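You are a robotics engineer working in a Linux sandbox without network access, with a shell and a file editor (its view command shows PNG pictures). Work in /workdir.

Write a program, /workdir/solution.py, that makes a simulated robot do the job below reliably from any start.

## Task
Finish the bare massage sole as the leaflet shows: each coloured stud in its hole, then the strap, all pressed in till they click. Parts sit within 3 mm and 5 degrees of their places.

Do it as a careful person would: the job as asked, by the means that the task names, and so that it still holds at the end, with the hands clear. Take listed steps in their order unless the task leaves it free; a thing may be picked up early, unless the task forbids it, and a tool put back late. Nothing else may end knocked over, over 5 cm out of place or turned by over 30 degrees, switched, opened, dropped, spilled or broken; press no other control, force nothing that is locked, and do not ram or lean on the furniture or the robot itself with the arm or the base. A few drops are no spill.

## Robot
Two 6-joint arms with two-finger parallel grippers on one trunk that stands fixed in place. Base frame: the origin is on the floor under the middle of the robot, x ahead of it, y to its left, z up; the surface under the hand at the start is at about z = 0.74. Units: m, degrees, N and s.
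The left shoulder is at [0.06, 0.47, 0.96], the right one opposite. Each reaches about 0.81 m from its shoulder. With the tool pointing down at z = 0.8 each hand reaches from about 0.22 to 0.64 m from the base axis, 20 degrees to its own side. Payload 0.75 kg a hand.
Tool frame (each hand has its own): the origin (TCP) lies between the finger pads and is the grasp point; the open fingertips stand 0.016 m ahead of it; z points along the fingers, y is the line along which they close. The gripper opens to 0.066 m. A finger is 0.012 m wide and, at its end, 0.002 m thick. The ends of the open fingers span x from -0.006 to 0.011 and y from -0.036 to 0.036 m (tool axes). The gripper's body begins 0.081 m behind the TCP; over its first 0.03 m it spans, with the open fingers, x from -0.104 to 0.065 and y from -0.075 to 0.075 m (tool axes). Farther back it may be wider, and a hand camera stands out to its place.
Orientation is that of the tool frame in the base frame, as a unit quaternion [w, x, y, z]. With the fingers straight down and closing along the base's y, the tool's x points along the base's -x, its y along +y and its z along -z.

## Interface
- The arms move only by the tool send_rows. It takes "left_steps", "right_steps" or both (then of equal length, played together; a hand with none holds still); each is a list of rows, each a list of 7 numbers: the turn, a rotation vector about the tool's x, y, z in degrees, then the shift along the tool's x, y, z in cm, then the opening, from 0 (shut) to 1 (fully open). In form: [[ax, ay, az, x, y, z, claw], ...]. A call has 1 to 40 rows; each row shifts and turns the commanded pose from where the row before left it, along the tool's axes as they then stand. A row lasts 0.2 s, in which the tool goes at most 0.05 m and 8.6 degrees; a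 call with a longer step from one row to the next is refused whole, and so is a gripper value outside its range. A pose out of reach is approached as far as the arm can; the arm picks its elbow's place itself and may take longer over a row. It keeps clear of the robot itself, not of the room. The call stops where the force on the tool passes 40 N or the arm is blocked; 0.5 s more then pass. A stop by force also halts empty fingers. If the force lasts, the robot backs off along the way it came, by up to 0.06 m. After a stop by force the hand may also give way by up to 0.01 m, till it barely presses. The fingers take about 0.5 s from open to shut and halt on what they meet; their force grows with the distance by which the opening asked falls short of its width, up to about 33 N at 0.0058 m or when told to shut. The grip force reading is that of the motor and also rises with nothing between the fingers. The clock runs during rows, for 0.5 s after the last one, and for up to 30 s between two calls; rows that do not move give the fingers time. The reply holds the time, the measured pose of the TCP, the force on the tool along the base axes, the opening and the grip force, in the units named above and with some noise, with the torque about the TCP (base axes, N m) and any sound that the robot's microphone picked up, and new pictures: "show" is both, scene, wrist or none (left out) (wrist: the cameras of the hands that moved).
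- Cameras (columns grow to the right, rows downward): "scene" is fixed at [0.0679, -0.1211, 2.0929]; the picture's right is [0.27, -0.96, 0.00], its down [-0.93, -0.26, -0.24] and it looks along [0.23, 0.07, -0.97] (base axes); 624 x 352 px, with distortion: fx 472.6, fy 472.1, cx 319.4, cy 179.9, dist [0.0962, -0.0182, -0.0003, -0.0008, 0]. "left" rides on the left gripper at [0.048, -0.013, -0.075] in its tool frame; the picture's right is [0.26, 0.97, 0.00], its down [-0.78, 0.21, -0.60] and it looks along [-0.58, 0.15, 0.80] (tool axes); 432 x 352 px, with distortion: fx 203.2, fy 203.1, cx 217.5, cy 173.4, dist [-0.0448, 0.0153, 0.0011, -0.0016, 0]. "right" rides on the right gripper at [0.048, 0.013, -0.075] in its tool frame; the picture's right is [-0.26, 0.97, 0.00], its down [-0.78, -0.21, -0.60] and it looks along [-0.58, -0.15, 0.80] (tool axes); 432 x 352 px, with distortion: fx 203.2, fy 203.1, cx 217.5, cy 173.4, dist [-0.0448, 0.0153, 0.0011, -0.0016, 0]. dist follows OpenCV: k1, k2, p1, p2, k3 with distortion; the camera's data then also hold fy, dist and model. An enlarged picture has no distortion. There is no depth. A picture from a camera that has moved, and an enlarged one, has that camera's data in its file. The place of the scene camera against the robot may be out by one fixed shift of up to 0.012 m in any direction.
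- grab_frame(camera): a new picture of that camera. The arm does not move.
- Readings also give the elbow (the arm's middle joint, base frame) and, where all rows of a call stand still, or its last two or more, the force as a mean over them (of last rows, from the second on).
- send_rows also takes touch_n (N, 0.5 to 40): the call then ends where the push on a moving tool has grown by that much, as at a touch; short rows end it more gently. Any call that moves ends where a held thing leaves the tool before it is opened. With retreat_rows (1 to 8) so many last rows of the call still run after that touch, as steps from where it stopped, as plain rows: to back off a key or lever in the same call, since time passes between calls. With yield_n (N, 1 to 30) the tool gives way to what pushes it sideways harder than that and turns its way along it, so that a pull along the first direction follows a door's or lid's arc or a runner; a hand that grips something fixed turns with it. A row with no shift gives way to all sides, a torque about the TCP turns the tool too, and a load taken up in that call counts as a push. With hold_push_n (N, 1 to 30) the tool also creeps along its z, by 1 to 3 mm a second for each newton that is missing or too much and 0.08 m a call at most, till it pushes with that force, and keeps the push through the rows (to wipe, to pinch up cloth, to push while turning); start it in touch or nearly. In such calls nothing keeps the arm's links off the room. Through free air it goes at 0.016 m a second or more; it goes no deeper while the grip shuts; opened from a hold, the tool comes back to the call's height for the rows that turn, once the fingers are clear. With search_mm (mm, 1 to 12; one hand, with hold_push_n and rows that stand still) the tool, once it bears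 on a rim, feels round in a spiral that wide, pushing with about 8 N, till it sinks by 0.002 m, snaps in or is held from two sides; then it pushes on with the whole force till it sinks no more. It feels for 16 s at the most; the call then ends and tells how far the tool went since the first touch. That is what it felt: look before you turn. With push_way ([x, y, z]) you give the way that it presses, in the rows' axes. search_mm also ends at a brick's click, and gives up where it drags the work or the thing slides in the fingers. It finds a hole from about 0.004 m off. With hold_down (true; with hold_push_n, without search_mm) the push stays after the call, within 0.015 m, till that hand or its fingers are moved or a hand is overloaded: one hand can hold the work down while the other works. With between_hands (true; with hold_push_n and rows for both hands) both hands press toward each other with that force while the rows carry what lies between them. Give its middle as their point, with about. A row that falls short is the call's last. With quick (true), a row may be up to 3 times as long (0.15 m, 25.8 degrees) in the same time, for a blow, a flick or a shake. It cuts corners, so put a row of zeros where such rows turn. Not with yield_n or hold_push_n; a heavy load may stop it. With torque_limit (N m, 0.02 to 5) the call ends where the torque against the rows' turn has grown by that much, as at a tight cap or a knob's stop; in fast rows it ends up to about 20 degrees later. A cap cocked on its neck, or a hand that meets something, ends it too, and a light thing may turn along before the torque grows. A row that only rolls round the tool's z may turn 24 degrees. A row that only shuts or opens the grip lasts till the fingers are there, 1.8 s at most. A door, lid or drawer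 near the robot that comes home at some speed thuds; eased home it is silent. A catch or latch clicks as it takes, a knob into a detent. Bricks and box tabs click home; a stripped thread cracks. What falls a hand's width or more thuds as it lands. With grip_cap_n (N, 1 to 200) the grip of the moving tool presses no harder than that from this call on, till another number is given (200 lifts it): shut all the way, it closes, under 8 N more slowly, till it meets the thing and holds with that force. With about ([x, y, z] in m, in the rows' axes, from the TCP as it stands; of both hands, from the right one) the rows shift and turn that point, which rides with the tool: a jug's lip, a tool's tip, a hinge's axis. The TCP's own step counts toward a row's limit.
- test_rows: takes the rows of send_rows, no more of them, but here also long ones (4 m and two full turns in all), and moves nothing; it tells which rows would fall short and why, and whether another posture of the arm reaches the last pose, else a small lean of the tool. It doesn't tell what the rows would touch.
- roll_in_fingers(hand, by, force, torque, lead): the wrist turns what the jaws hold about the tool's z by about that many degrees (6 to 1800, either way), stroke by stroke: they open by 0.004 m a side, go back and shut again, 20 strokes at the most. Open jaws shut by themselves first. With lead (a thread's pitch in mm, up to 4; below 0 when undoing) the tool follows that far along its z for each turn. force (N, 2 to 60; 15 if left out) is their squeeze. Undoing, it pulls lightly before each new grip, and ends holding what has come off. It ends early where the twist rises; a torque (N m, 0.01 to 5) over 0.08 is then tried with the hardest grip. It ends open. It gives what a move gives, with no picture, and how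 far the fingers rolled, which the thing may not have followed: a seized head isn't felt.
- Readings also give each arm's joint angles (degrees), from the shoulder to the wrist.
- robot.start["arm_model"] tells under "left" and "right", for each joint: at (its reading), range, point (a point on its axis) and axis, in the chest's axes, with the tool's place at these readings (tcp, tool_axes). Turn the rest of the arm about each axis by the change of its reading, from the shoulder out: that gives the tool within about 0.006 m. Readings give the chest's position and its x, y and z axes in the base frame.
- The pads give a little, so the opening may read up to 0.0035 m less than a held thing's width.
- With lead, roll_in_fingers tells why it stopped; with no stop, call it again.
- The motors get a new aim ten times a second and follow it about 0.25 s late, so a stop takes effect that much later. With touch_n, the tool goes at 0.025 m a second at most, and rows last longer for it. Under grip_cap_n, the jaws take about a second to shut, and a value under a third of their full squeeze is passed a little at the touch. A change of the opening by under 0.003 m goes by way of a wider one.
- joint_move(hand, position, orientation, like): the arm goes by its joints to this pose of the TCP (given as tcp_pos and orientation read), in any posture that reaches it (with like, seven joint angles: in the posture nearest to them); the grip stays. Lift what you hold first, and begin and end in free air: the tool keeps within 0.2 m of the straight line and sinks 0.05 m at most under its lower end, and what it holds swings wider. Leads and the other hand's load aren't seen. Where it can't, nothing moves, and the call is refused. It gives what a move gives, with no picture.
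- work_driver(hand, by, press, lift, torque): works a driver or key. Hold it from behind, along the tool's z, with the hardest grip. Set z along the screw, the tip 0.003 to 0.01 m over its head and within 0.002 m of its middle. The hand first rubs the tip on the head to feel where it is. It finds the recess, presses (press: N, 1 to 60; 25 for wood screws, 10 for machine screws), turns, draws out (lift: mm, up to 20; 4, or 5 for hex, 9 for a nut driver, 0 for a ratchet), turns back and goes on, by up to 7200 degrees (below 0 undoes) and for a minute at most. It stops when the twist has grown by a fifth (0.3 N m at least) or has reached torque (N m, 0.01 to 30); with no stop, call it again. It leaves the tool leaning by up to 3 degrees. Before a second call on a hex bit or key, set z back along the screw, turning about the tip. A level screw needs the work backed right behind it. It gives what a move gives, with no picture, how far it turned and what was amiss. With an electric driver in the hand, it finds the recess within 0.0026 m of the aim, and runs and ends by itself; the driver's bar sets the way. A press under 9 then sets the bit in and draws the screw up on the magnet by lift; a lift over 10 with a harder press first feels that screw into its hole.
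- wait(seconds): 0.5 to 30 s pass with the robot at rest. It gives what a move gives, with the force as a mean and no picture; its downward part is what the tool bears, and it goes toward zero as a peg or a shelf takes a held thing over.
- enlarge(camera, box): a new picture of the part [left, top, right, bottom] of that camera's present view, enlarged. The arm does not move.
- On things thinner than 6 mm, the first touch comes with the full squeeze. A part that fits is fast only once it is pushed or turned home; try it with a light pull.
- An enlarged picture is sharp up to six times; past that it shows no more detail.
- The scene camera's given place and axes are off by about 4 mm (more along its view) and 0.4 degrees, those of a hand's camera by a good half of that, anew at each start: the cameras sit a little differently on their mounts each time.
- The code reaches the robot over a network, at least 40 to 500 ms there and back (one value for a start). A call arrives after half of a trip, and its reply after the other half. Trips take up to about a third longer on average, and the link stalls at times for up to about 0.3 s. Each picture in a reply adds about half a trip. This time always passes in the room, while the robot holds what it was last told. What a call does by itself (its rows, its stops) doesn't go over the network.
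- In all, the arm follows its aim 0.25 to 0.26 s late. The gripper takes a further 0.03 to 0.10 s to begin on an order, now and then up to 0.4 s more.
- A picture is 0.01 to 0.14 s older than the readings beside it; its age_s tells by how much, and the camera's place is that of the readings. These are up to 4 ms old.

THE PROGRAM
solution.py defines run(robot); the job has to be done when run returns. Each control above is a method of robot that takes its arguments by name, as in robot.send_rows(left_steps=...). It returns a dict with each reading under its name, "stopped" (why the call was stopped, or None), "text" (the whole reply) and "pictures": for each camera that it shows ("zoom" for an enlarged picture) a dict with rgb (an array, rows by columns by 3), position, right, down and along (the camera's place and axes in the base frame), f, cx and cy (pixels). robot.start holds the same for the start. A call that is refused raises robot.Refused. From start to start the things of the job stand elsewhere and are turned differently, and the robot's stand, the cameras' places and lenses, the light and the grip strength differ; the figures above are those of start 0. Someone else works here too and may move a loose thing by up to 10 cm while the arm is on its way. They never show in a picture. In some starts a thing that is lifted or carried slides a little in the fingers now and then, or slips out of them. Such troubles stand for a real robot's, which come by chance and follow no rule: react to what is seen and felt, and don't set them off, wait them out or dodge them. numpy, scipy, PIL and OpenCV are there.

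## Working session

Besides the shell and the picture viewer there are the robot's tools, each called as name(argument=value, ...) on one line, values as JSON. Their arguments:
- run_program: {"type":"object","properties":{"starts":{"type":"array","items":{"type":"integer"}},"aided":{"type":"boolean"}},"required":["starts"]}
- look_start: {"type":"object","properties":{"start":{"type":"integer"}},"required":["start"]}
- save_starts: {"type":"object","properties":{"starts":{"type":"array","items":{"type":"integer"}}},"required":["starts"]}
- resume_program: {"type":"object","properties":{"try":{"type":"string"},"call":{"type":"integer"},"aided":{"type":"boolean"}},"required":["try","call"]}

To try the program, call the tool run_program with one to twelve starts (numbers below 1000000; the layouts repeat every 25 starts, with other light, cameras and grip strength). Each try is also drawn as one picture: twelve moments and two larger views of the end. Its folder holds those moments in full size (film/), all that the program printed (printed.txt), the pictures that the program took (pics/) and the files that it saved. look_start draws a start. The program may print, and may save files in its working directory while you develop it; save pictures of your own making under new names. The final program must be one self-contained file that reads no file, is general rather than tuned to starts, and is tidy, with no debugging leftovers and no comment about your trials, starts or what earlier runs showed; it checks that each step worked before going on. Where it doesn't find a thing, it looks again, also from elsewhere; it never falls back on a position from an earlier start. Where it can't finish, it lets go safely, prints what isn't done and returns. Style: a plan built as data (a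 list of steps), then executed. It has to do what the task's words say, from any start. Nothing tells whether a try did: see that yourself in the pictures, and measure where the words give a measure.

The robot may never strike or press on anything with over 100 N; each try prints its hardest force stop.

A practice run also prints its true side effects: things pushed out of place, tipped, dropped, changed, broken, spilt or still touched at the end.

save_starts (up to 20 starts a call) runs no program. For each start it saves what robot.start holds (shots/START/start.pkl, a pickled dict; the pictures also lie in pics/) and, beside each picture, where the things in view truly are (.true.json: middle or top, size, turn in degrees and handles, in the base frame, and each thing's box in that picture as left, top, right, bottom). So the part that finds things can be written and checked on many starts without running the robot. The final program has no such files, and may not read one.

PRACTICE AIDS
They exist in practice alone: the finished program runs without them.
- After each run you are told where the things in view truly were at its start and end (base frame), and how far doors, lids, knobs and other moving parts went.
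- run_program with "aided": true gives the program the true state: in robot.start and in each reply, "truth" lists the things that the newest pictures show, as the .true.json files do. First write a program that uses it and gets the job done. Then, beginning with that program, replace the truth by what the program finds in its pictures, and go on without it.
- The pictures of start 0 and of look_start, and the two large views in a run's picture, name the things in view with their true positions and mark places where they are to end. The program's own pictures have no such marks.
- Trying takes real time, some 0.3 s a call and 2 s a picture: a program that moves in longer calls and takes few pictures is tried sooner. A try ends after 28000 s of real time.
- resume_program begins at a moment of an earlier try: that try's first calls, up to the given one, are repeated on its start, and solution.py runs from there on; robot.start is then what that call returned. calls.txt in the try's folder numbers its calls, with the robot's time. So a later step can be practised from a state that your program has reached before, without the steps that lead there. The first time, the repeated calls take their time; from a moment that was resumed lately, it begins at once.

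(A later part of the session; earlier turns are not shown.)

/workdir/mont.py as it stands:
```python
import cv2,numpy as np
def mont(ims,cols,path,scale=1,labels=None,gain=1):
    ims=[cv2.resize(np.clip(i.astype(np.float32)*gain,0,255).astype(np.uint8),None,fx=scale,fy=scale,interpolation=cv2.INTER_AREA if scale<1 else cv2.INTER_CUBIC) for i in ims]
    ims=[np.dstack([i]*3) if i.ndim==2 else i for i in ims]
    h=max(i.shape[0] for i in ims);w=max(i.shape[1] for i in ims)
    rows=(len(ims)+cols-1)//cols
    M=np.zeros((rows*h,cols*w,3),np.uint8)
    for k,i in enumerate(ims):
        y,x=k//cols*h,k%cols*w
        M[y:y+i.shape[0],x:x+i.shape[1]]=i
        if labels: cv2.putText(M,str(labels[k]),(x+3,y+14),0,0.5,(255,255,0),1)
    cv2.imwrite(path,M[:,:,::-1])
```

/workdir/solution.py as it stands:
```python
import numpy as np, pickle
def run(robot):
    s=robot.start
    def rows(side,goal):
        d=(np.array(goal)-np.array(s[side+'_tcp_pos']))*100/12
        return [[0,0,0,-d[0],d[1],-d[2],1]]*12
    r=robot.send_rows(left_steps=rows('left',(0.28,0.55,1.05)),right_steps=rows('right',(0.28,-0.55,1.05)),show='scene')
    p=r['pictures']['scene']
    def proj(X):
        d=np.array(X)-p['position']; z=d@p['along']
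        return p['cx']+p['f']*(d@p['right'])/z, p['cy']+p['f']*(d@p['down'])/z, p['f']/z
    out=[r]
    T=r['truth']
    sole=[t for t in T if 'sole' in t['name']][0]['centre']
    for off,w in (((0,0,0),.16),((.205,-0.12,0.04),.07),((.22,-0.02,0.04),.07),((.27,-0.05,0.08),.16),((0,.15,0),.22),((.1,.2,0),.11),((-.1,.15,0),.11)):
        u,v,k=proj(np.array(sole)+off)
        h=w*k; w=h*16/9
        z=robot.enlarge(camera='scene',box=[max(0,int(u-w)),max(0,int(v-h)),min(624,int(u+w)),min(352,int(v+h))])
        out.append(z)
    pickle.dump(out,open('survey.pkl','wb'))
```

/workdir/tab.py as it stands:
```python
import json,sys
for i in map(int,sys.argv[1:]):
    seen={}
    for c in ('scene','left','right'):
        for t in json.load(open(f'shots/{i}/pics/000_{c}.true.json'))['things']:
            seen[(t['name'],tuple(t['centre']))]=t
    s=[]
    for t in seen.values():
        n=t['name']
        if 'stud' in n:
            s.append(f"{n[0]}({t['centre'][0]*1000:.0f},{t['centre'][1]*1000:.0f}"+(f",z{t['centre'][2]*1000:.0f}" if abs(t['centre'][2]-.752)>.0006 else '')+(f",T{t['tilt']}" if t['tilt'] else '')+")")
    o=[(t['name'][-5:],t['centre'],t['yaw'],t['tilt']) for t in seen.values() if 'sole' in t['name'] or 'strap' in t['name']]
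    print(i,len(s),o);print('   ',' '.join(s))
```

View /workdir/v/a.png

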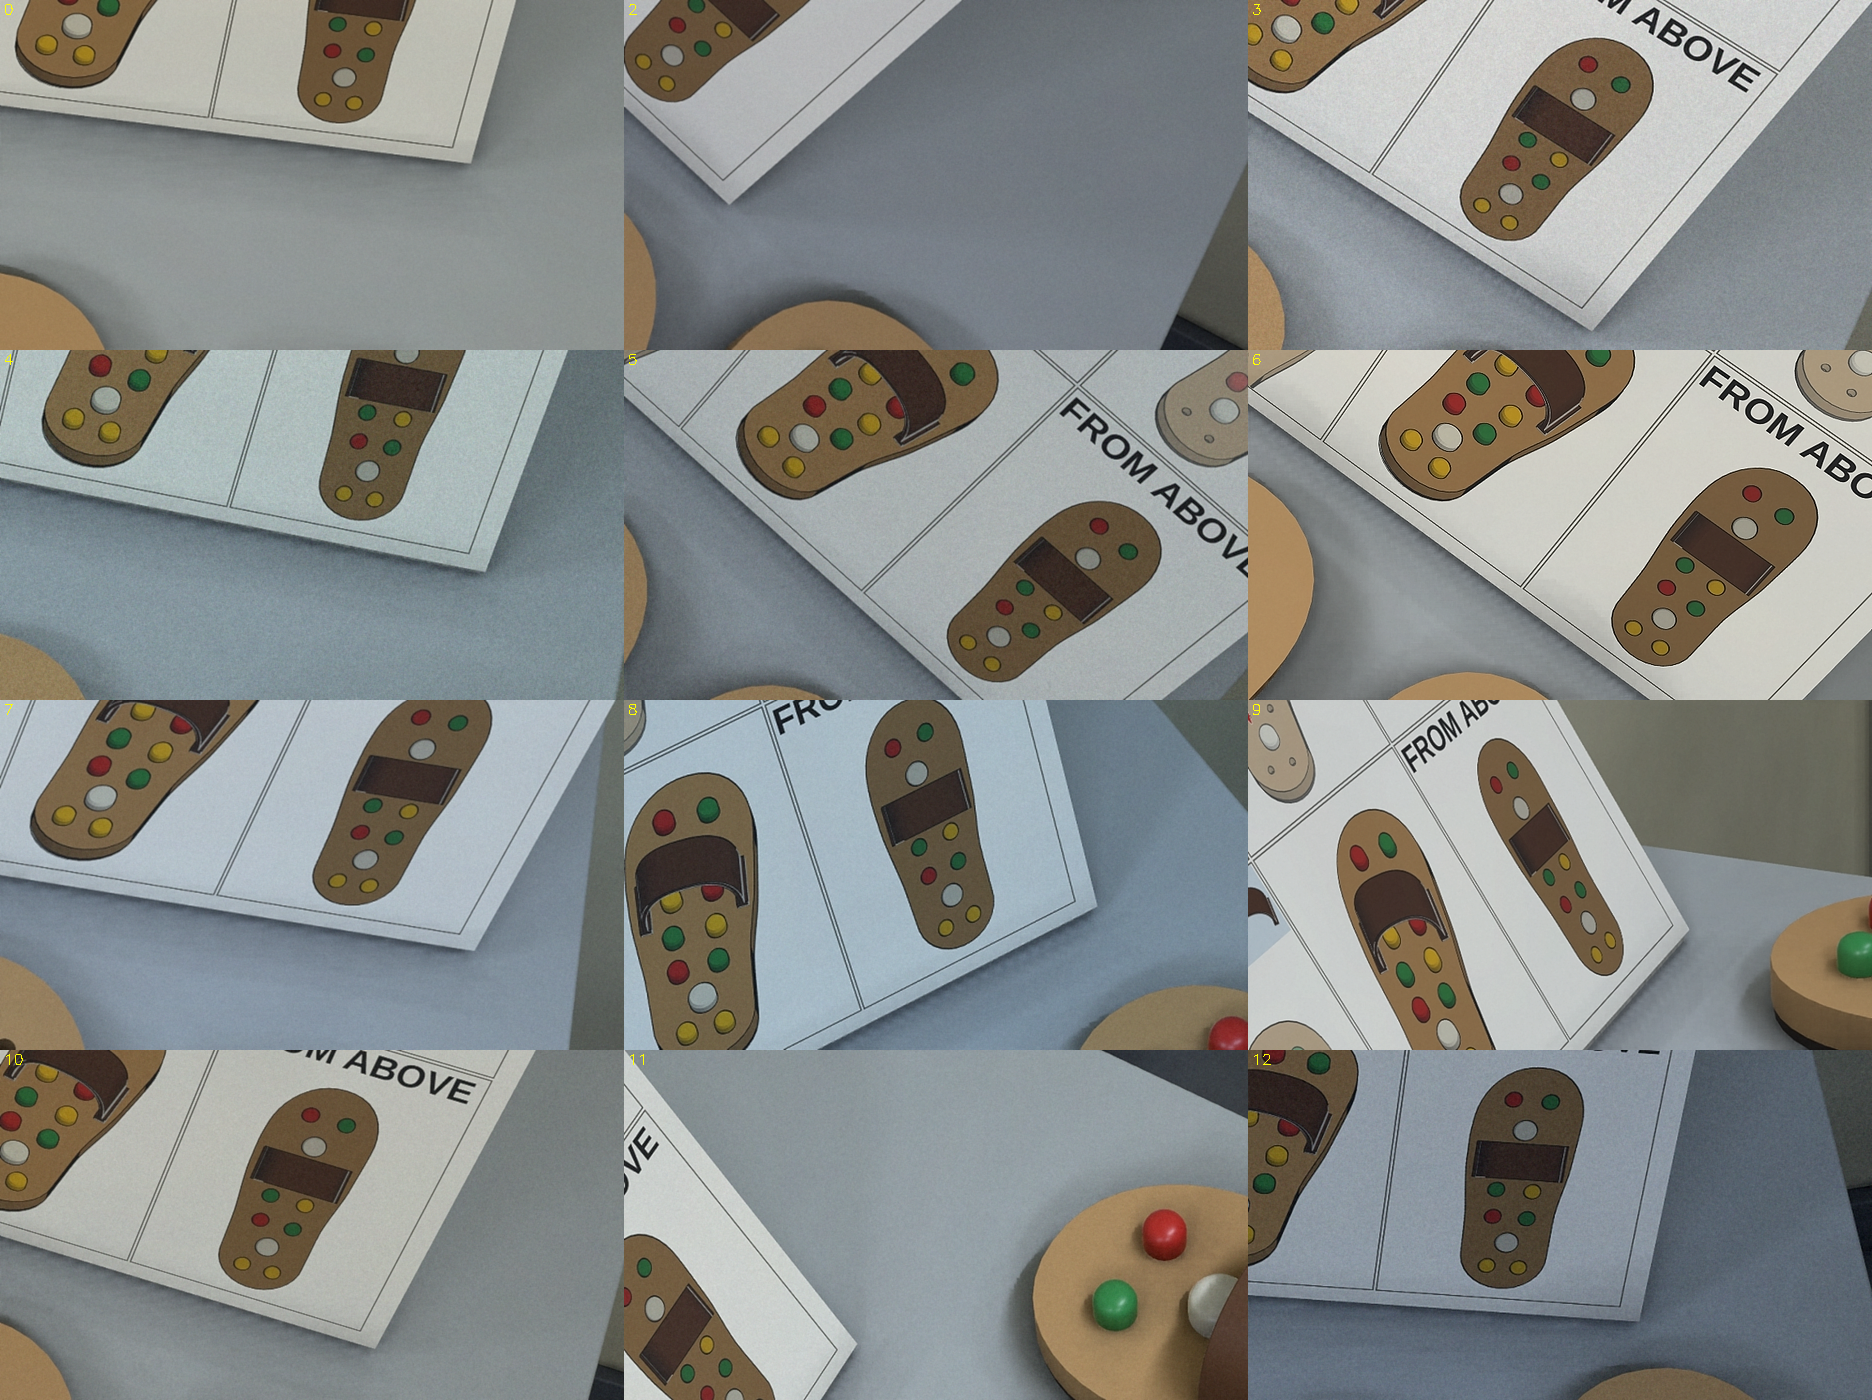

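```bash
cd /workdir; python3 -c "
import pickle;from mont import *
S=list(range(27))+[50]
D=[pickle.load(open(f'shots/{i}/start.pkl','rb')) for i in S]
for i,d in zip(S,D):
    p=d['pictures']['scene'];q=d['pictures']['right'];l=d['pictures']['left']
    from scipy.spatial.transform import Rotation as Ro
    o=d['right_orientation'];R=Ro.from_quat(o[1:]+o[:1]).as_matrix()
    print(i,p['position'].round(2),p['along'].round(2),p['f'],p['rgb'].shape[:2],q['f'],q['rgb'].shape[:2],(R.T@(q['position']-d['right_tcp_pos'])*1000).round(),(R.T@q['along']).round(2),d['arm_model']['right']['point'][1],d['chest position'][2])
mont([d['pictures']['scene']['rgb'] for d in D[4:]],4,'v/a.png',scale=.75,labels=S[4:],gain=1.3)
"
```

```text
0 [ 0.07 -0.12  2.09] [ 0.23  0.07 -0.97] 472.6 (352, 624) 203.2 (352, 432) [ 48.  12. -75.] [-0.58 -0.15  0.8 ] [0.06, -0.47, 0.0] 0.9599
1 [ 0.23 -0.07  1.72] [ 0.19  0.08 -0.98] 350.5 (352, 624) 203.2 (352, 432) [ 48.  12. -75.] [-0.57 -0.15  0.8 ] [0.06, -0.47, 0.0] 0.9601
2 [0.24 0.07 1.73] [ 0.17  0.1  -0.98] 358.2 (352, 624) 203.2 (352, 432) [ 47.  13. -75.] [-0.58 -0.15  0.8 ] [0.06, -0.47, 0.0] 0.96
3 [ 0.2  -0.08  1.72] [ 0.19  0.1  -0.98] 342.5 (352, 624) 203.2 (352, 432) [ 48.  13. -75.] [-0.58 -0.15  0.8 ] [0.06, -0.47, 0.0] 0.96
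4 [ 0.03 -0.24  1.71] [ 0.35  0.11 -0.93] 389.8 (352, 624) 203.2 (352, 432) [ 48.  13. -75.] [-0.58 -0.15  0.8 ] [0.06, -0.47, 0.0] 0.9602
5 [ 0.2  -0.2   1.75] [ 0.14  0.13 -0.98] 391.5 (352, 624) 203.2 (352, 432) [ 48.  13. -75.] [-0.58 -0.15  0.8 ] [0.06, -0.47, 0.0] 0.96
6 [ 0.15 -0.25  1.72] [ 0.25  0.22 -0.94] 472.6 (352, 624) 203.2 (352, 432) [ 48.  12. -75.] [-0.58 -0.15  0.8 ] [0.06, -0.47, 0.0] 0.9601
7 [0.06 0.17 1.92] [ 0.24  0.06 -0.97] 416.9 (352, 624) 203.2 (352, 432) [ 47.  13. -75.] [-0.58 -0.15  0.8 ] [0.06, -0.47, 0.0] 0.96
8 [0.17 0.05 1.71] [ 0.25 -0.17 -0.95] 328.2 (352, 624) 203.2 (352, 432) [ 48.  13. -75.] [-0.58 -0.15  0.8 ] [0.06, -0.47, 0.0] 0.9601
9 [0.26 0.56 1.31] [ 0.25 -0.82 -0.51] 456.2 (352, 624) 203.2 (352, 432) [ 48.  13. -75.] [-0.58 -0.15  0.8 ] [0.06, -0.47, 0.0] 0.9599
10 [ 0.26 -0.1   1.71] [ 0.19  0.06 -0.98] 453.8 (352, 624) 203.2 (352, 432) [ 48.  12. -75.] [-0.58 -0.15  0.8 ] [0.06, -0.47, 0.0] 0.9601
11 [0.24 0.33 1.7 ] [ 0.14 -0.26 -0.95] 413.8 (352, 624) 203.2 (352, 432) [ 48.  13. -75.] [-0.58 -0.15  0.8 ] [0.06, -0.47, 0.0] 0.9602
12 [ 0.13 -0.    2.04] [ 0.22 -0.04 -0.97] 472.6 (352, 624) 203.2 (352, 432) [ 47.  12. -75.] [-0.58 -0.15  0.8 ] [0.06, -0.47, 0.0] 0.9602
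13 [ 0.4  -0.74  1.38] [-0.02  0.81 -0.58] 472.6 (352, 624) 203.2 (352, 432) [ 47.  13. -75.] [-0.58 -0.15  0.8 ] [0.06, -0.47, 0.0] 0.9599
14 [0.13 0.09 1.72] [ 0.24 -0.04 -0.97] 334.6 (352, 624) 203.2 (352, 432) [ 48.  12. -75.] [-0.58 -0.15  0.8 ] [0.06, -0.47, 0.0] 0.96
15 [0.26 0.13 1.73] [ 0.14 -0.05 -0.99] 335.4 (352, 624) 203.2 (352, 432) [ 48.  13. -75.] [-0.58 -0.15  0.8 ] [0.06, -0.47, 0.0] 0.9599
16 [ 0.29 -0.08  1.76] [ 0.14 -0.03 -0.99] 350.8 (352, 624) 203.2 (352, 432) [ 48.  12. -75.] [-0.58 -0.15  0.8 ] [0.06, -0.47, 0.0] 0.96
17 [ 0.14 -0.03  1.72] [ 0.28 -0.02 -0.96] 342.1 (352, 624) 203.2 (352, 432) [ 48.  12. -76.] [-0.58 -0.15  0.8 ] [0.06, -0.47, 0.0] 0.9601
18 [ 0.36 -0.16  1.74] [ 0.14  0.2  -0.97] 468.1 (352, 624) 203.2 (352, 432) [ 48.  12. -75.] [-0.58 -0.15  0.8 ] [0.06, -0.47, 0.0] 0.9601
19 [0.06 0.02 1.69] [ 0.37  0.04 -0.93] 392.0 (352, 624) 203.2 (352, 432) [ 48.  13. -75.] [-0.58 -0.15  0.8 ] [0.06, -0.47, 0.0] 0.9603
20 [0.22 0.36 1.71] [ 0.15 -0.31 -0.94] 460.4 (352, 624) 203.2 (352, 432) [ 47.  12. -75.] [-0.58 -0.15  0.8 ] [0.06, -0.47, 0.0] 0.96
21 [ 0.21 -0.11  1.68] [ 0.3   0.07 -0.95] 442.5 (352, 624) 203.2 (352, 432) [ 48.  13. -75.] [-0.58 -0.15  0.8 ] [0.06, -0.47, 0.0] 0.96
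22 [ 0.15 -0.34  1.7 ] [ 0.32  0.3  -0.9 ] 472.6 (352, 624) 203.2 (352, 432) [ 48.  13. -75.] [-0.58 -0.15  0.8 ] [0.06, -0.47, 0.0] 0.9599
23 [ 0.33 -0.14  1.72] [ 0.16  0.14 -0.98] 451.7 (352, 624) 203.2 (352, 432) [ 48.  12. -75.] [-0.58 -0.15  0.8 ] [0.06, -0.47, 0.0] 0.96
24 [ 0.18 -0.15  1.71] [ 0.26  0.21 -0.94] 459.2 (352, 624) 203.2 (352, 432) [ 48.  13. -75.] [-0.58 -0.15  0.8 ] [0.06, -0.47, 0.0] 0.9601
25 [ 0.22 -0.98  1.58] [ 0.22  0.8  -0.55] 472.6 (352, 624) 203.2 (352, 432) [ 48.  12. -75.] [-0.58 -0.15  0.8 ] [0.06, -0.47, 0.0] 0.96
26 [ 0.16 -0.03  1.7 ] [ 0.25  0.02 -0.97] 330.6 (352, 624) 203.2 (352, 432) [ 47.  13. -75.] [-0.58 -0.15  0.8 ] [0.06, -0.47, 0.0] 0.9598
50 [ 0.14 -0.24  2.09] [ 0.21  0.14 -0.97] 472.6 (352, 624) 203.2 (352, 432) [ 48.  13. -75.] [-0.58 -0.15  0.8 ] [0.06, -0.47, 0.0] 0.96
```

View /workdir/v/a.png

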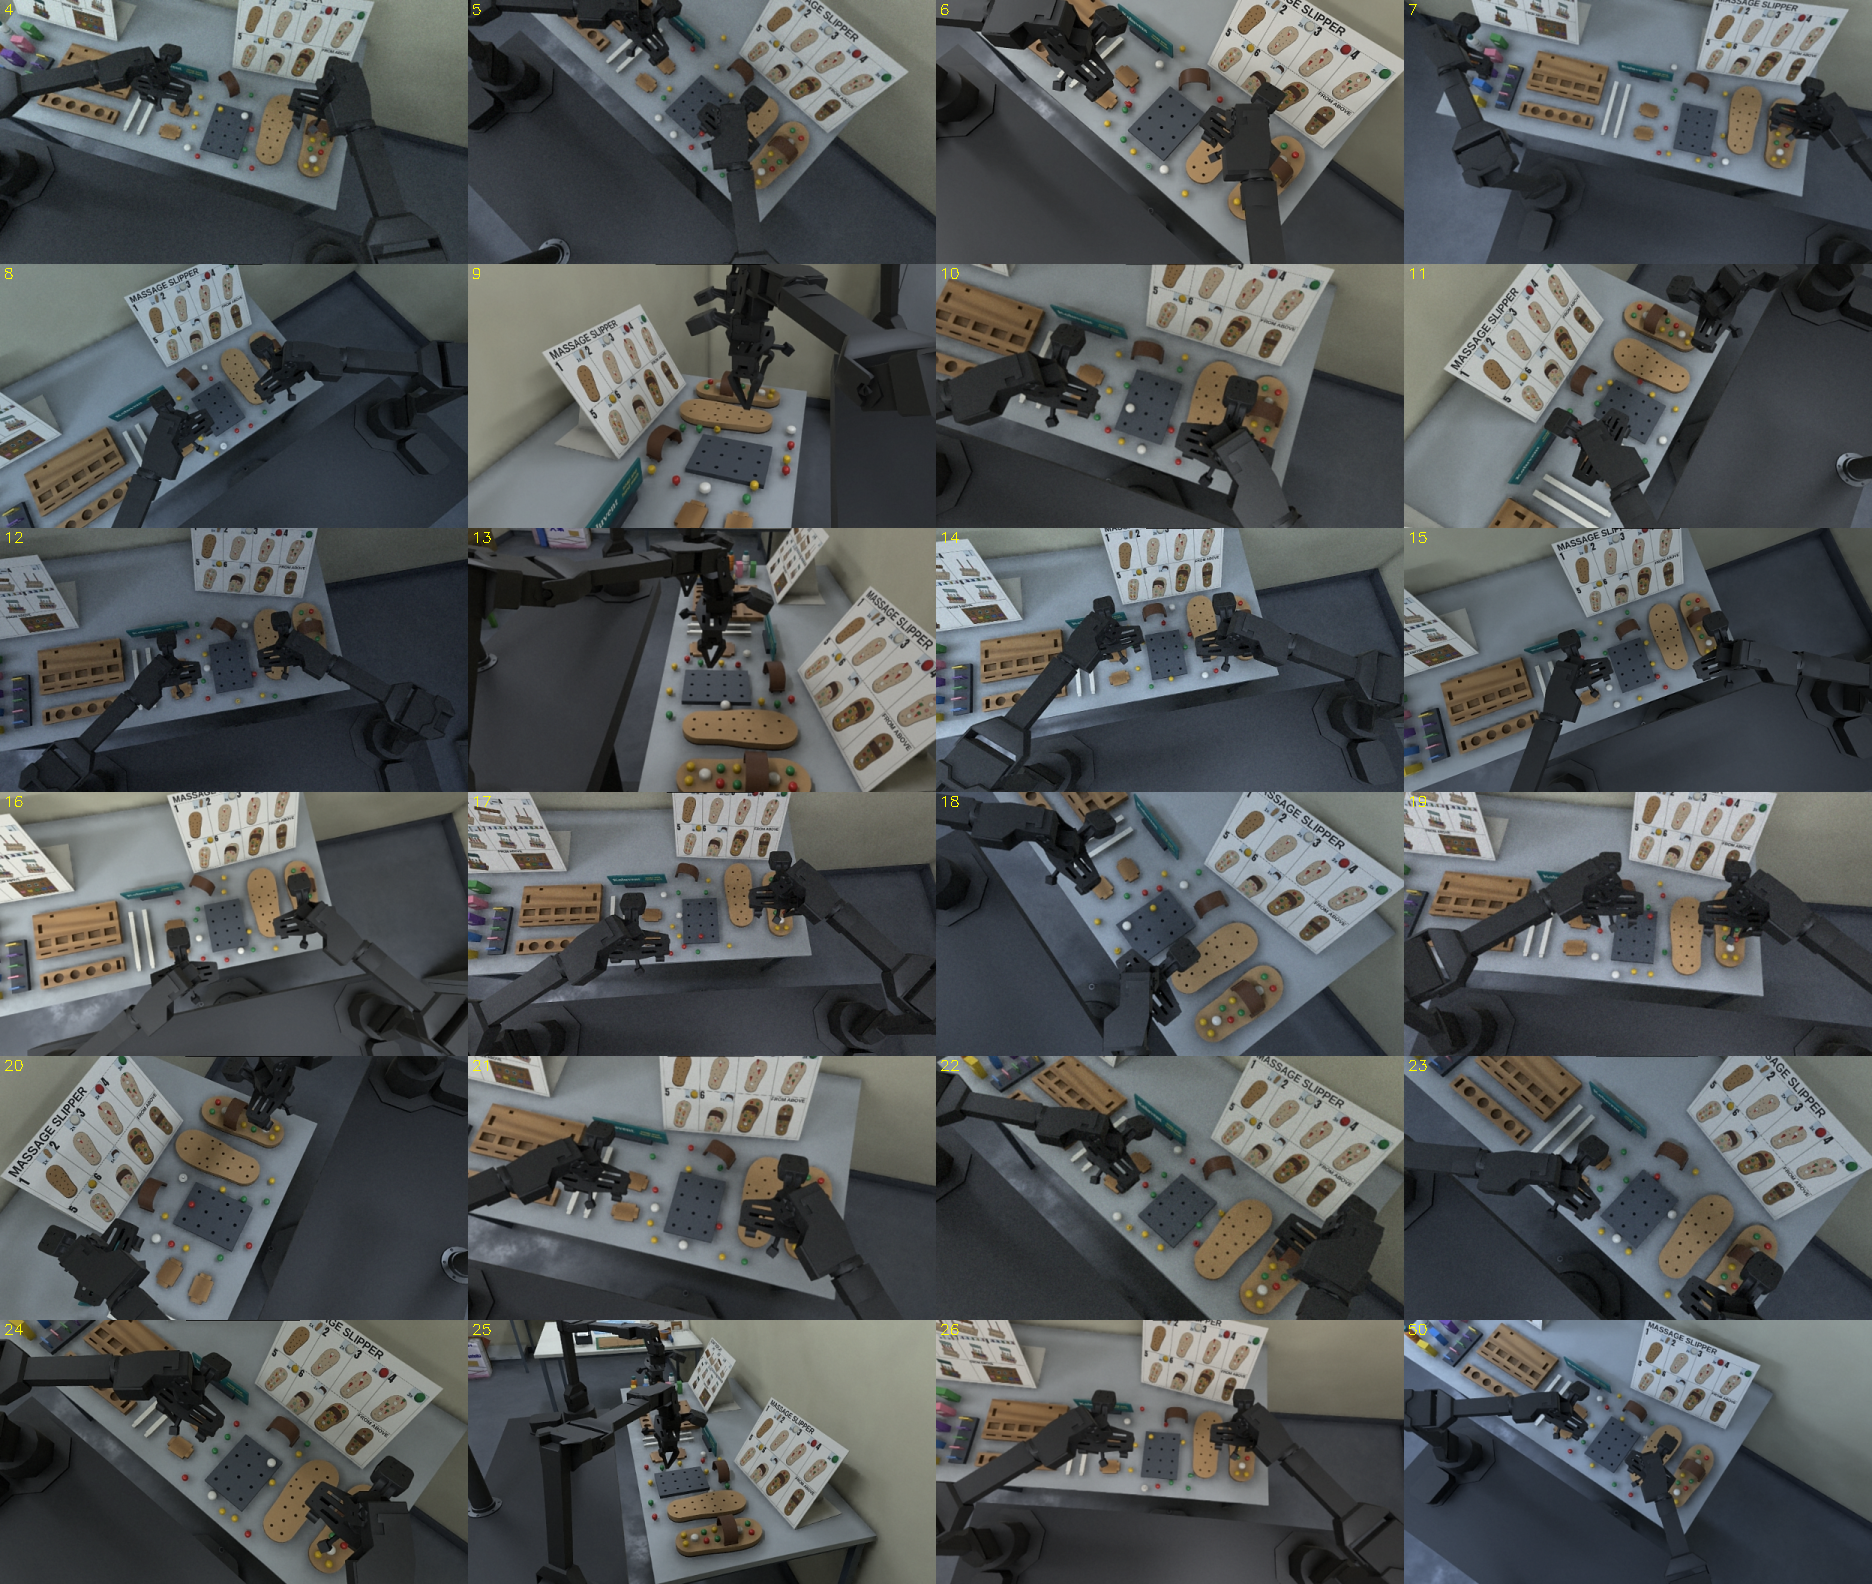

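```bash
cd /workdir; ls -la --time-style=full-iso runs/005_start{0,2,11,12}/survey.pkl runs/004_start1/film.png; python3 -c "
import pickle;from mont import *
D={i:pickle.load(open(f'runs/005_start{i}/survey.pkl','rb')) for i in (9,6,11)}
mont([D[i][k]['pictures']['zoom']['rgb'] for i,k in ((9,1),(9,6),(9,7),(6,7),(11,1),(11,7))],2,'v/a.png',gain=1.5,scale=1.5)
"
```

```text
-rw-r--r-- 1 agent agent  776023 1970-01-01 00:00:00.000000000 +0000 runs/004_start1/film.png
-rw-r--r-- 1 agent agent 5269430 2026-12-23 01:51:48.948635480 +0000 runs/005_start0/survey.pkl
-rw-r--r-- 1 agent agent 5269427 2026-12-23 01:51:51.224354988 +0000 runs/005_start11/survey.pkl
-rw-r--r-- 1 agent agent 5269440 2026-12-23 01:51:17.224636905 +0000 runs/005_start12/survey.pkl
-rw-r--r-- 1 agent agent 5269421 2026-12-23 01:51:16.752636926 +0000 runs/005_start2/survey.pkl
```

View /workdir/v/a.png

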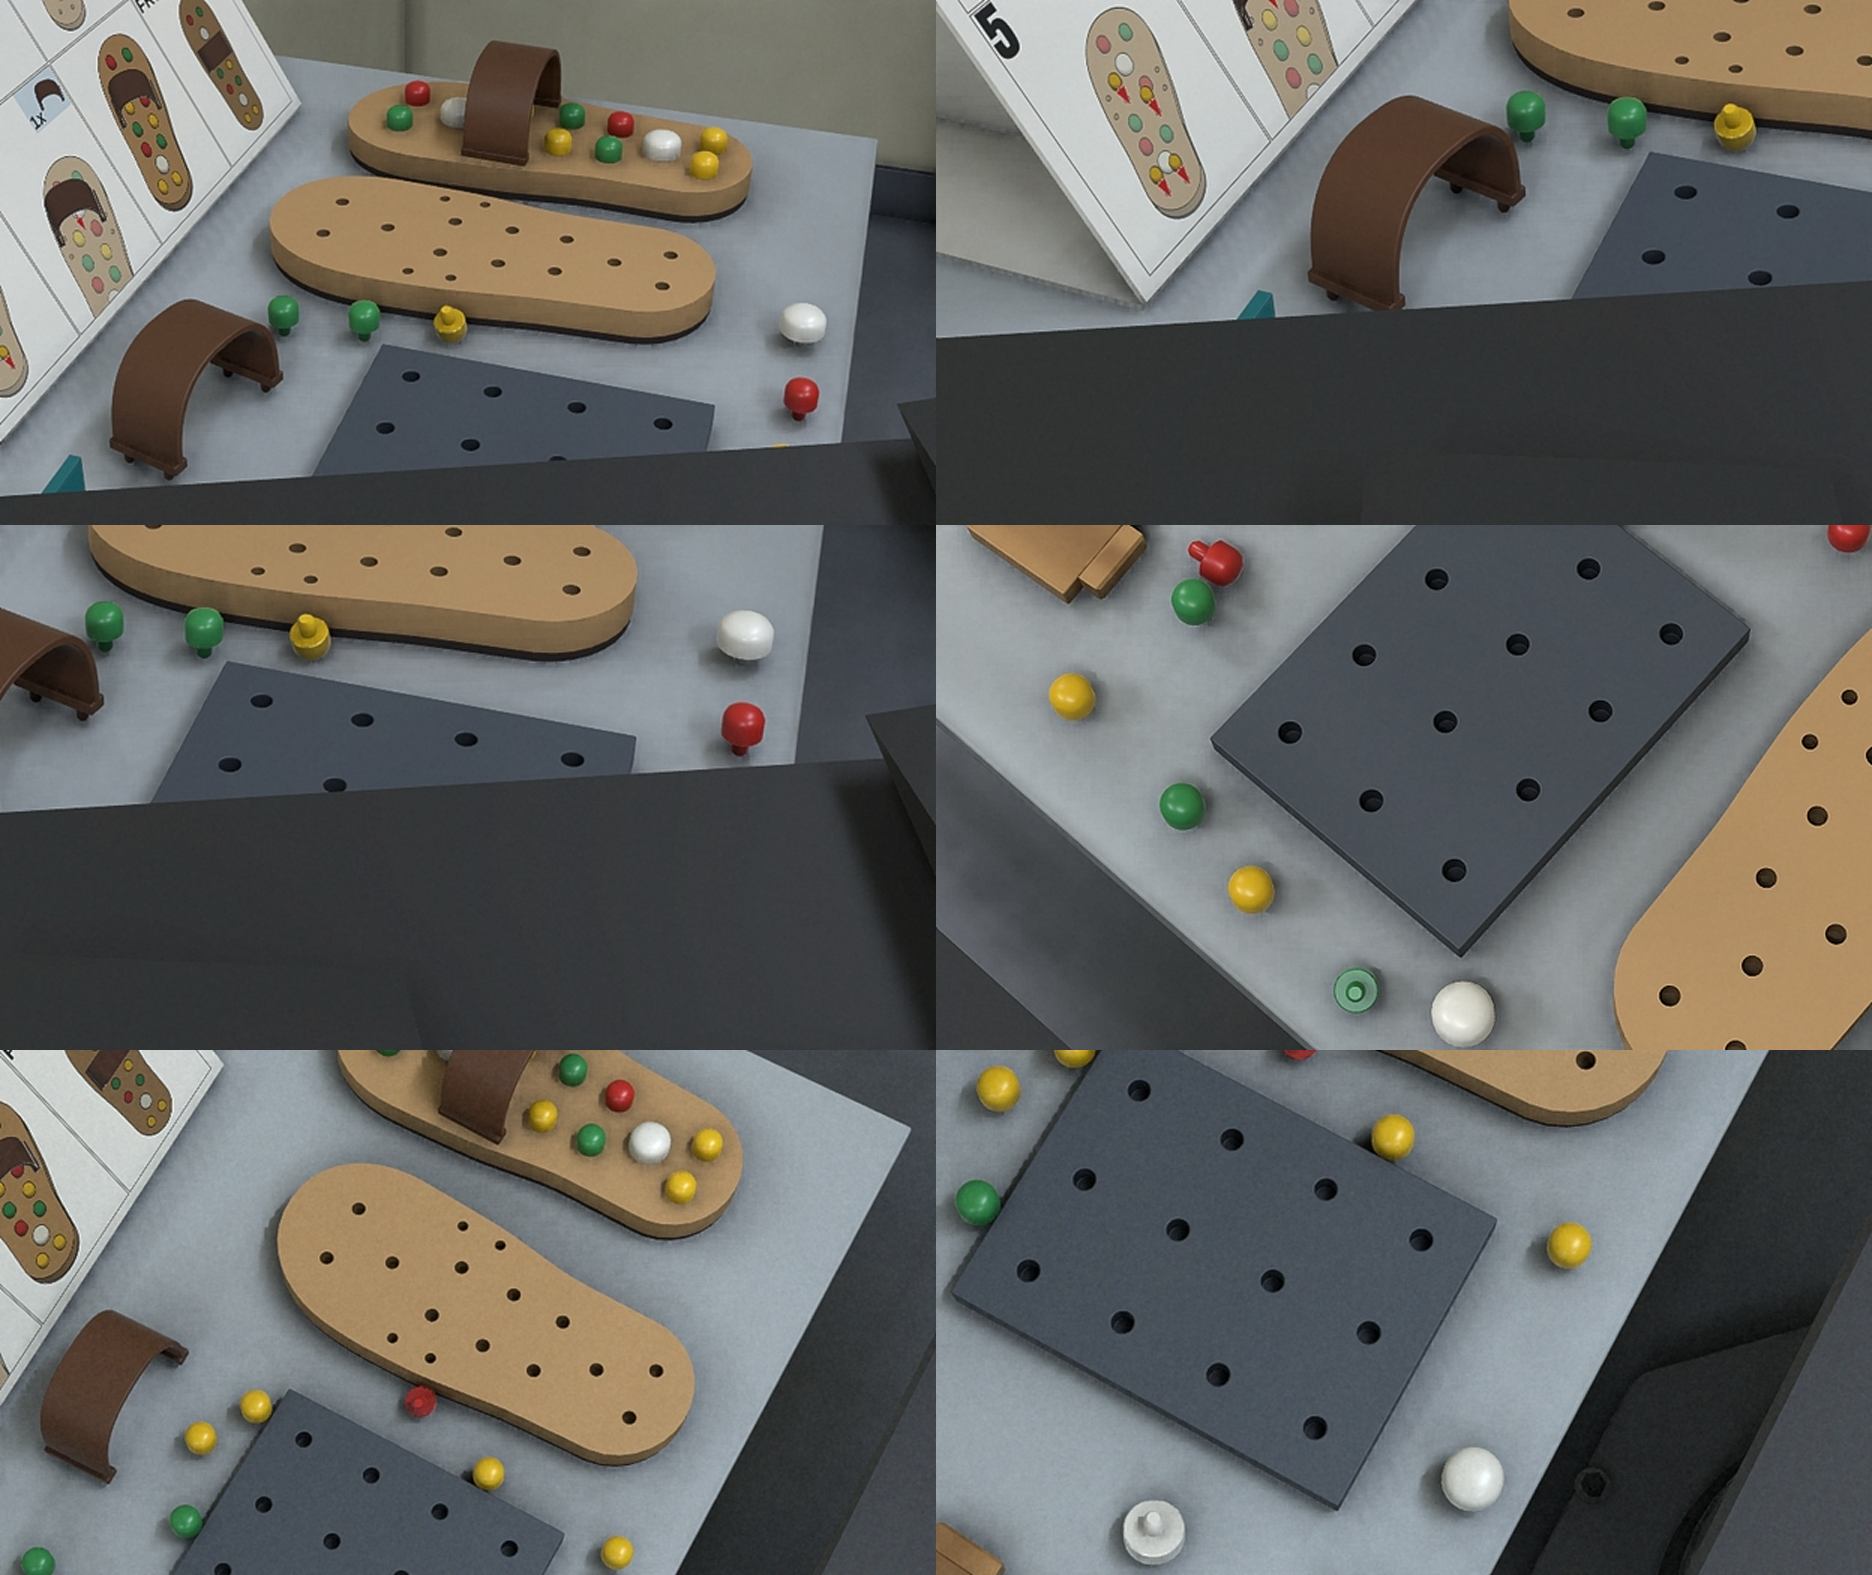

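```bash
cd /workdir
cat > m1.py <<'E'
import pickle,numpy as np,cv2,json
from mont import mont
def ortho(p,c,z,half,res):
    xs=np.arange(-half[0],half[0],res);ys=np.arange(-half[1],half[1],res)
    X,Y=np.meshgrid(xs+c[0],ys+c[1]);P=np.dstack([X,Y,0*X+z])-p['position']
    zc=P@p['along'];u=p['cx']+p['f']*(P@p['right'])/zc;v=p['cy']+p['f']*(P@p['down'])/zc
    return cv2.remap(p['rgb'],u.astype('f4'),v.astype('f4'),cv2.INTER_CUBIC),xs+c[0],ys+c[1]
ims=[];H=[]
for i in (0,2,3,4,5,6,7,8,9,10,11,12):
    d=pickle.load(open(f'runs/005_start{i}/survey.pkl','rb'))
    t=[t for t in d[0]['truth'] if 'sole' in t['name']][0]
    im,xs,ys=ortho(d[1]['pictures']['zoom'],t['centre'],.764,(.16,.08),.0004)
    r=im[:,:,0].astype('f4');b=im[:,:,2].astype('f4')
    med=np.median(r[150:250,200:600])
    m=((r>.72*med)&(r>1.2*b)).astype('u1')
    n,l,st,ce=cv2.connectedComponentsWithStats(1-m)
    h=np.array([[xs[0]+ce[k][0]*.0004,ys[0]+ce[k][1]*.0004,np.sqrt(st[k][4]/np.pi)*.8] for k in range(n) if 100<st[k][4]<600 and abs(st[k][2]-st[k][3])<5])
    h[:,:2]-=t['centre'][:2]
    a=np.radians((t['yaw']+180)%180-90);R=np.array([[np.cos(a),-np.sin(a)],[np.sin(a),np.cos(a)]])
    h[:,:2]=h[:,:2]@R*1000
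    print(i,len(h),h[:,:2].mean(0),h[:,:2].std(0))
    if len(h)==16:H.append(h)
    ims.append(im[::-1])
ref=H[0][np.argsort(-H[0][:,0])]
A=[]
for h in H:
    g=h[:,:2]-h[:,:2].mean(0)+ref[:,:2].mean(0)
    k=[np.argmin(np.linalg.norm(g-r[:2],axis=1)) for r in ref];A.append(h[k])
A=np.array(A);c=A[:,:,:2].mean(1,keepdims=True);A[:,:,:2]+=c.mean(0)-c
np.set_printoptions(suppress=True,precision=2)
print(np.hstack([A.mean(0),A.std(0)]))
mont(ims[:2],2,'v/a.png',gain=1.5)
E
python3 m1.py
```

```text
0 16 [ 4.0795642  -8.63117627] [62.21046076 25.79429368]
2 16 [ 2.93880254 13.96478916] [62.18596104 25.74684432]
3 17 [-13.67569741  -1.68913712] [66.30478244 29.70245161]
4 16 [-1.60218332 -3.88941595] [61.80013948 25.55425661]
5 16 [-9.34922863 -2.64154411] [62.1372914  25.76934541]
6 16 [11.66509287 -8.12896471] [62.72883804 25.8820662 ]
7 16 [10.50397992 14.611189  ] [62.29879388 25.7712143 ]
8 16 [-10.89318628  -6.64462447] [62.20570774 25.81218906]
9 17 [-12.00468553  -5.13702278] [62.552488   28.25700253]
10 16 [-2.48324806 -0.61807956] [61.47145139 25.49081749]
11 16 [-6.39266153 -1.31947378] [61.90049209 25.5777572 ]
12 16 [10.80337244  4.81982388] [62.11729604 25.708192  ]
[[  99.72   16.99    8.52    0.53    0.48    0.11]
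 [  99.63  -21.05    8.49    0.53    0.5     0.1 ]
 [  63.64    0.04    8.5     0.32    0.3     0.1 ]
 [  38.7    42.62    6.72    0.31    0.23    0.12]
 [  38.5   -42.44    6.7     0.29    0.31    0.1 ]
 [  25.63   18.13    8.51    0.16    0.12    0.12]
 [  25.56  -17.9     8.48    0.15    0.15    0.11]
 [  12.66   42.67    6.71    0.21    0.19    0.09]
 [  12.49  -42.41    6.68    0.21    0.21    0.11]
 [ -10.42   20.19    8.46    0.15    0.12    0.1 ]
 [ -10.51  -17.85    8.48    0.11    0.1     0.1 ]
 [ -44.47   19.24    8.46    0.26    0.27    0.1 ]
 [ -44.55  -16.78    8.46    0.25    0.24    0.14]
 [ -76.56    0.3     8.46    0.38    0.37    0.1 ]
 [-107.58   17.38    8.44    0.55    0.54    0.11]
 [-107.62  -16.67    8.41    0.53    0.51    0.11]]
```

```bash
cd /workdir; cat > lib0.py <<'E'
import numpy as np, pickle, cv2, time
from scipy.spatial.transform import Rotation as Rot
np.set_printoptions(suppress=True,precision=2,linewidth=200)
def rv(v): return Rot.from_rotvec(v).as_matrix()
def logR(R): return Rot.from_matrix(R).as_rotvec()
def quatR(q): return Rot.from_quat([q[1],q[2],q[3],q[0]]).as_matrix()
def toolR(yaw,lean,roll=0):
    return rv([0,0,np.radians(yaw)])@rv([0,-np.radians(lean),0])@np.diag([-1.,1,-1])@rv([0,0,np.radians(roll)])
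def fk(m,q,chest):
    R=np.eye(3);t=np.zeros(3)
    for a,p,d in zip(m['axis'],m['point'],np.radians(np.array(q)-m['at'])):
        a=np.array(a);n=np.linalg.norm(a)
        if n<.5: continue
        Q=rv(a/n*d);p=np.array(p)
        t=t+R@(p-Q@p);R=R@Q
    return R@m['tcp']+t+chest, R@np.array(m['tool_axes']).T
def proj(p,X):
    d=np.array(X)-p['position']; z=d@p['along']
    return np.stack([p['cx']+p['f']*(d@p['right'])/z, p['cy']+p.get('fy',p['f'])*(d@p['down'])/z],-1)
class H:
    def __init__(s,robot,side):
        s.robot,s.side=robot,side; s.r=robot.start
        s.p=np.array(s.r[side+'_tcp_pos']);s.R=quatR(s.r[side+'_orientation']);s.claw=min(1,s.r[side+'_width']/.066)
        s.sh=np.array([.06,.47 if side=='left' else -.47,.96])
    def pos(s): return np.array(s.r[s.side+'_tcp_pos'])
    def rot(s): return quatR(s.r[s.side+'_orientation'])
    def az(s,p): return np.degrees(np.arctan2(p[1]-s.sh[1],p[0]-s.sh[0]))
    def go(s,p=None,R=None,claw=None,step=.03,hold=0,**kw):
        p=s.p if p is None else np.array(p,float);R=s.R if R is None else R
        if claw is not None: s.claw=claw
        w=logR(s.R.T@R);n=int(max(1,np.ceil(np.linalg.norm(p-s.p)/step),np.ceil(np.degrees(np.linalg.norm(w))/7)))
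        rows=[];Q=s.R
        for i in range(n):
            rows.append([*map(float,np.degrees(w/n)),*map(float,Q.T@(p-s.p)/n*100),float(s.claw)]);Q=Q@rv(w/n)
        rows+=[[0]*6+[float(s.claw)]]*hold
        s.r=s.robot.send_rows(**{s.side+'_steps':rows},**kw);s.p,s.R=p,R
        if s.r['stopped']: print('STOP',s.r['stopped'])
        return s.r
    def err(s): return np.r_[(s.pos()-s.p)*1000,np.degrees(logR(s.rot()@s.R.T))]
    def F(s): return np.array(s.r[s.side+'_ft_force'])
def truth(r,name): return [t for t in r['truth'] if name in t['name']]
E
cat > e1.py <<'E'
def run(robot):
    L,R=H(robot,'left'),H(robot,'right')
    sole=np.array(truth(robot.start,'sole')[0]['centre'])
    L.go((.45,.6,1.0))
    out=[]
    c=sole+(0,0,.10)
    R.go(c+(0,0,.1),toolR(R.az(c),0));print(R.err())
    for k in range(3): R.go(hold=2);print('hold',R.err(),R.F())
    for ax in range(3):
      for sg in (1,-1):
        for k in range(8):
            d=np.zeros(3);d[ax]=.002*sg
            R.go(R.p+d);print(ax,sg,R.pos()*1000,R.err(),R.F())
    print(R.r['text'])
    t=time.time()
    for off,dy,lean in [((0,0,.14),0,-15),((0,0,.10),0,-15),((0,0,.14),0,-15),((.03,.03,.10),0,0),((0,0,.10),0,0),((-.03,-.03,.10),0,0),((0,0,.10),0,0),((0,0,.1),40,0),((0,0,.1),0,0),((0,0,.1),-40,0),((0,0,.1),0,0),((0,0,.1),0,20),((0,0,.08),0,35),((0,0,.08),-40,35),((0,0,.08),40,35),((0,0,.1),0,20),((0,0,.1),0,0)]:
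        r=R.go(sole+off,toolR(R.az(c)+dy,lean),hold=1,show='wrist')
        print(R.err(),R.F())
        u,v=proj(r['pictures']['right'],sole)
        z=robot.enlarge(camera='right',box=[108,0,324,176])
        out.append((r,z))
    print(time.time()-t)
    pickle.dump((robot.start,out),open('e1.pkl','wb'))
E
cat lib0.py e1.py > solution.py
```

```text
(no output)
```

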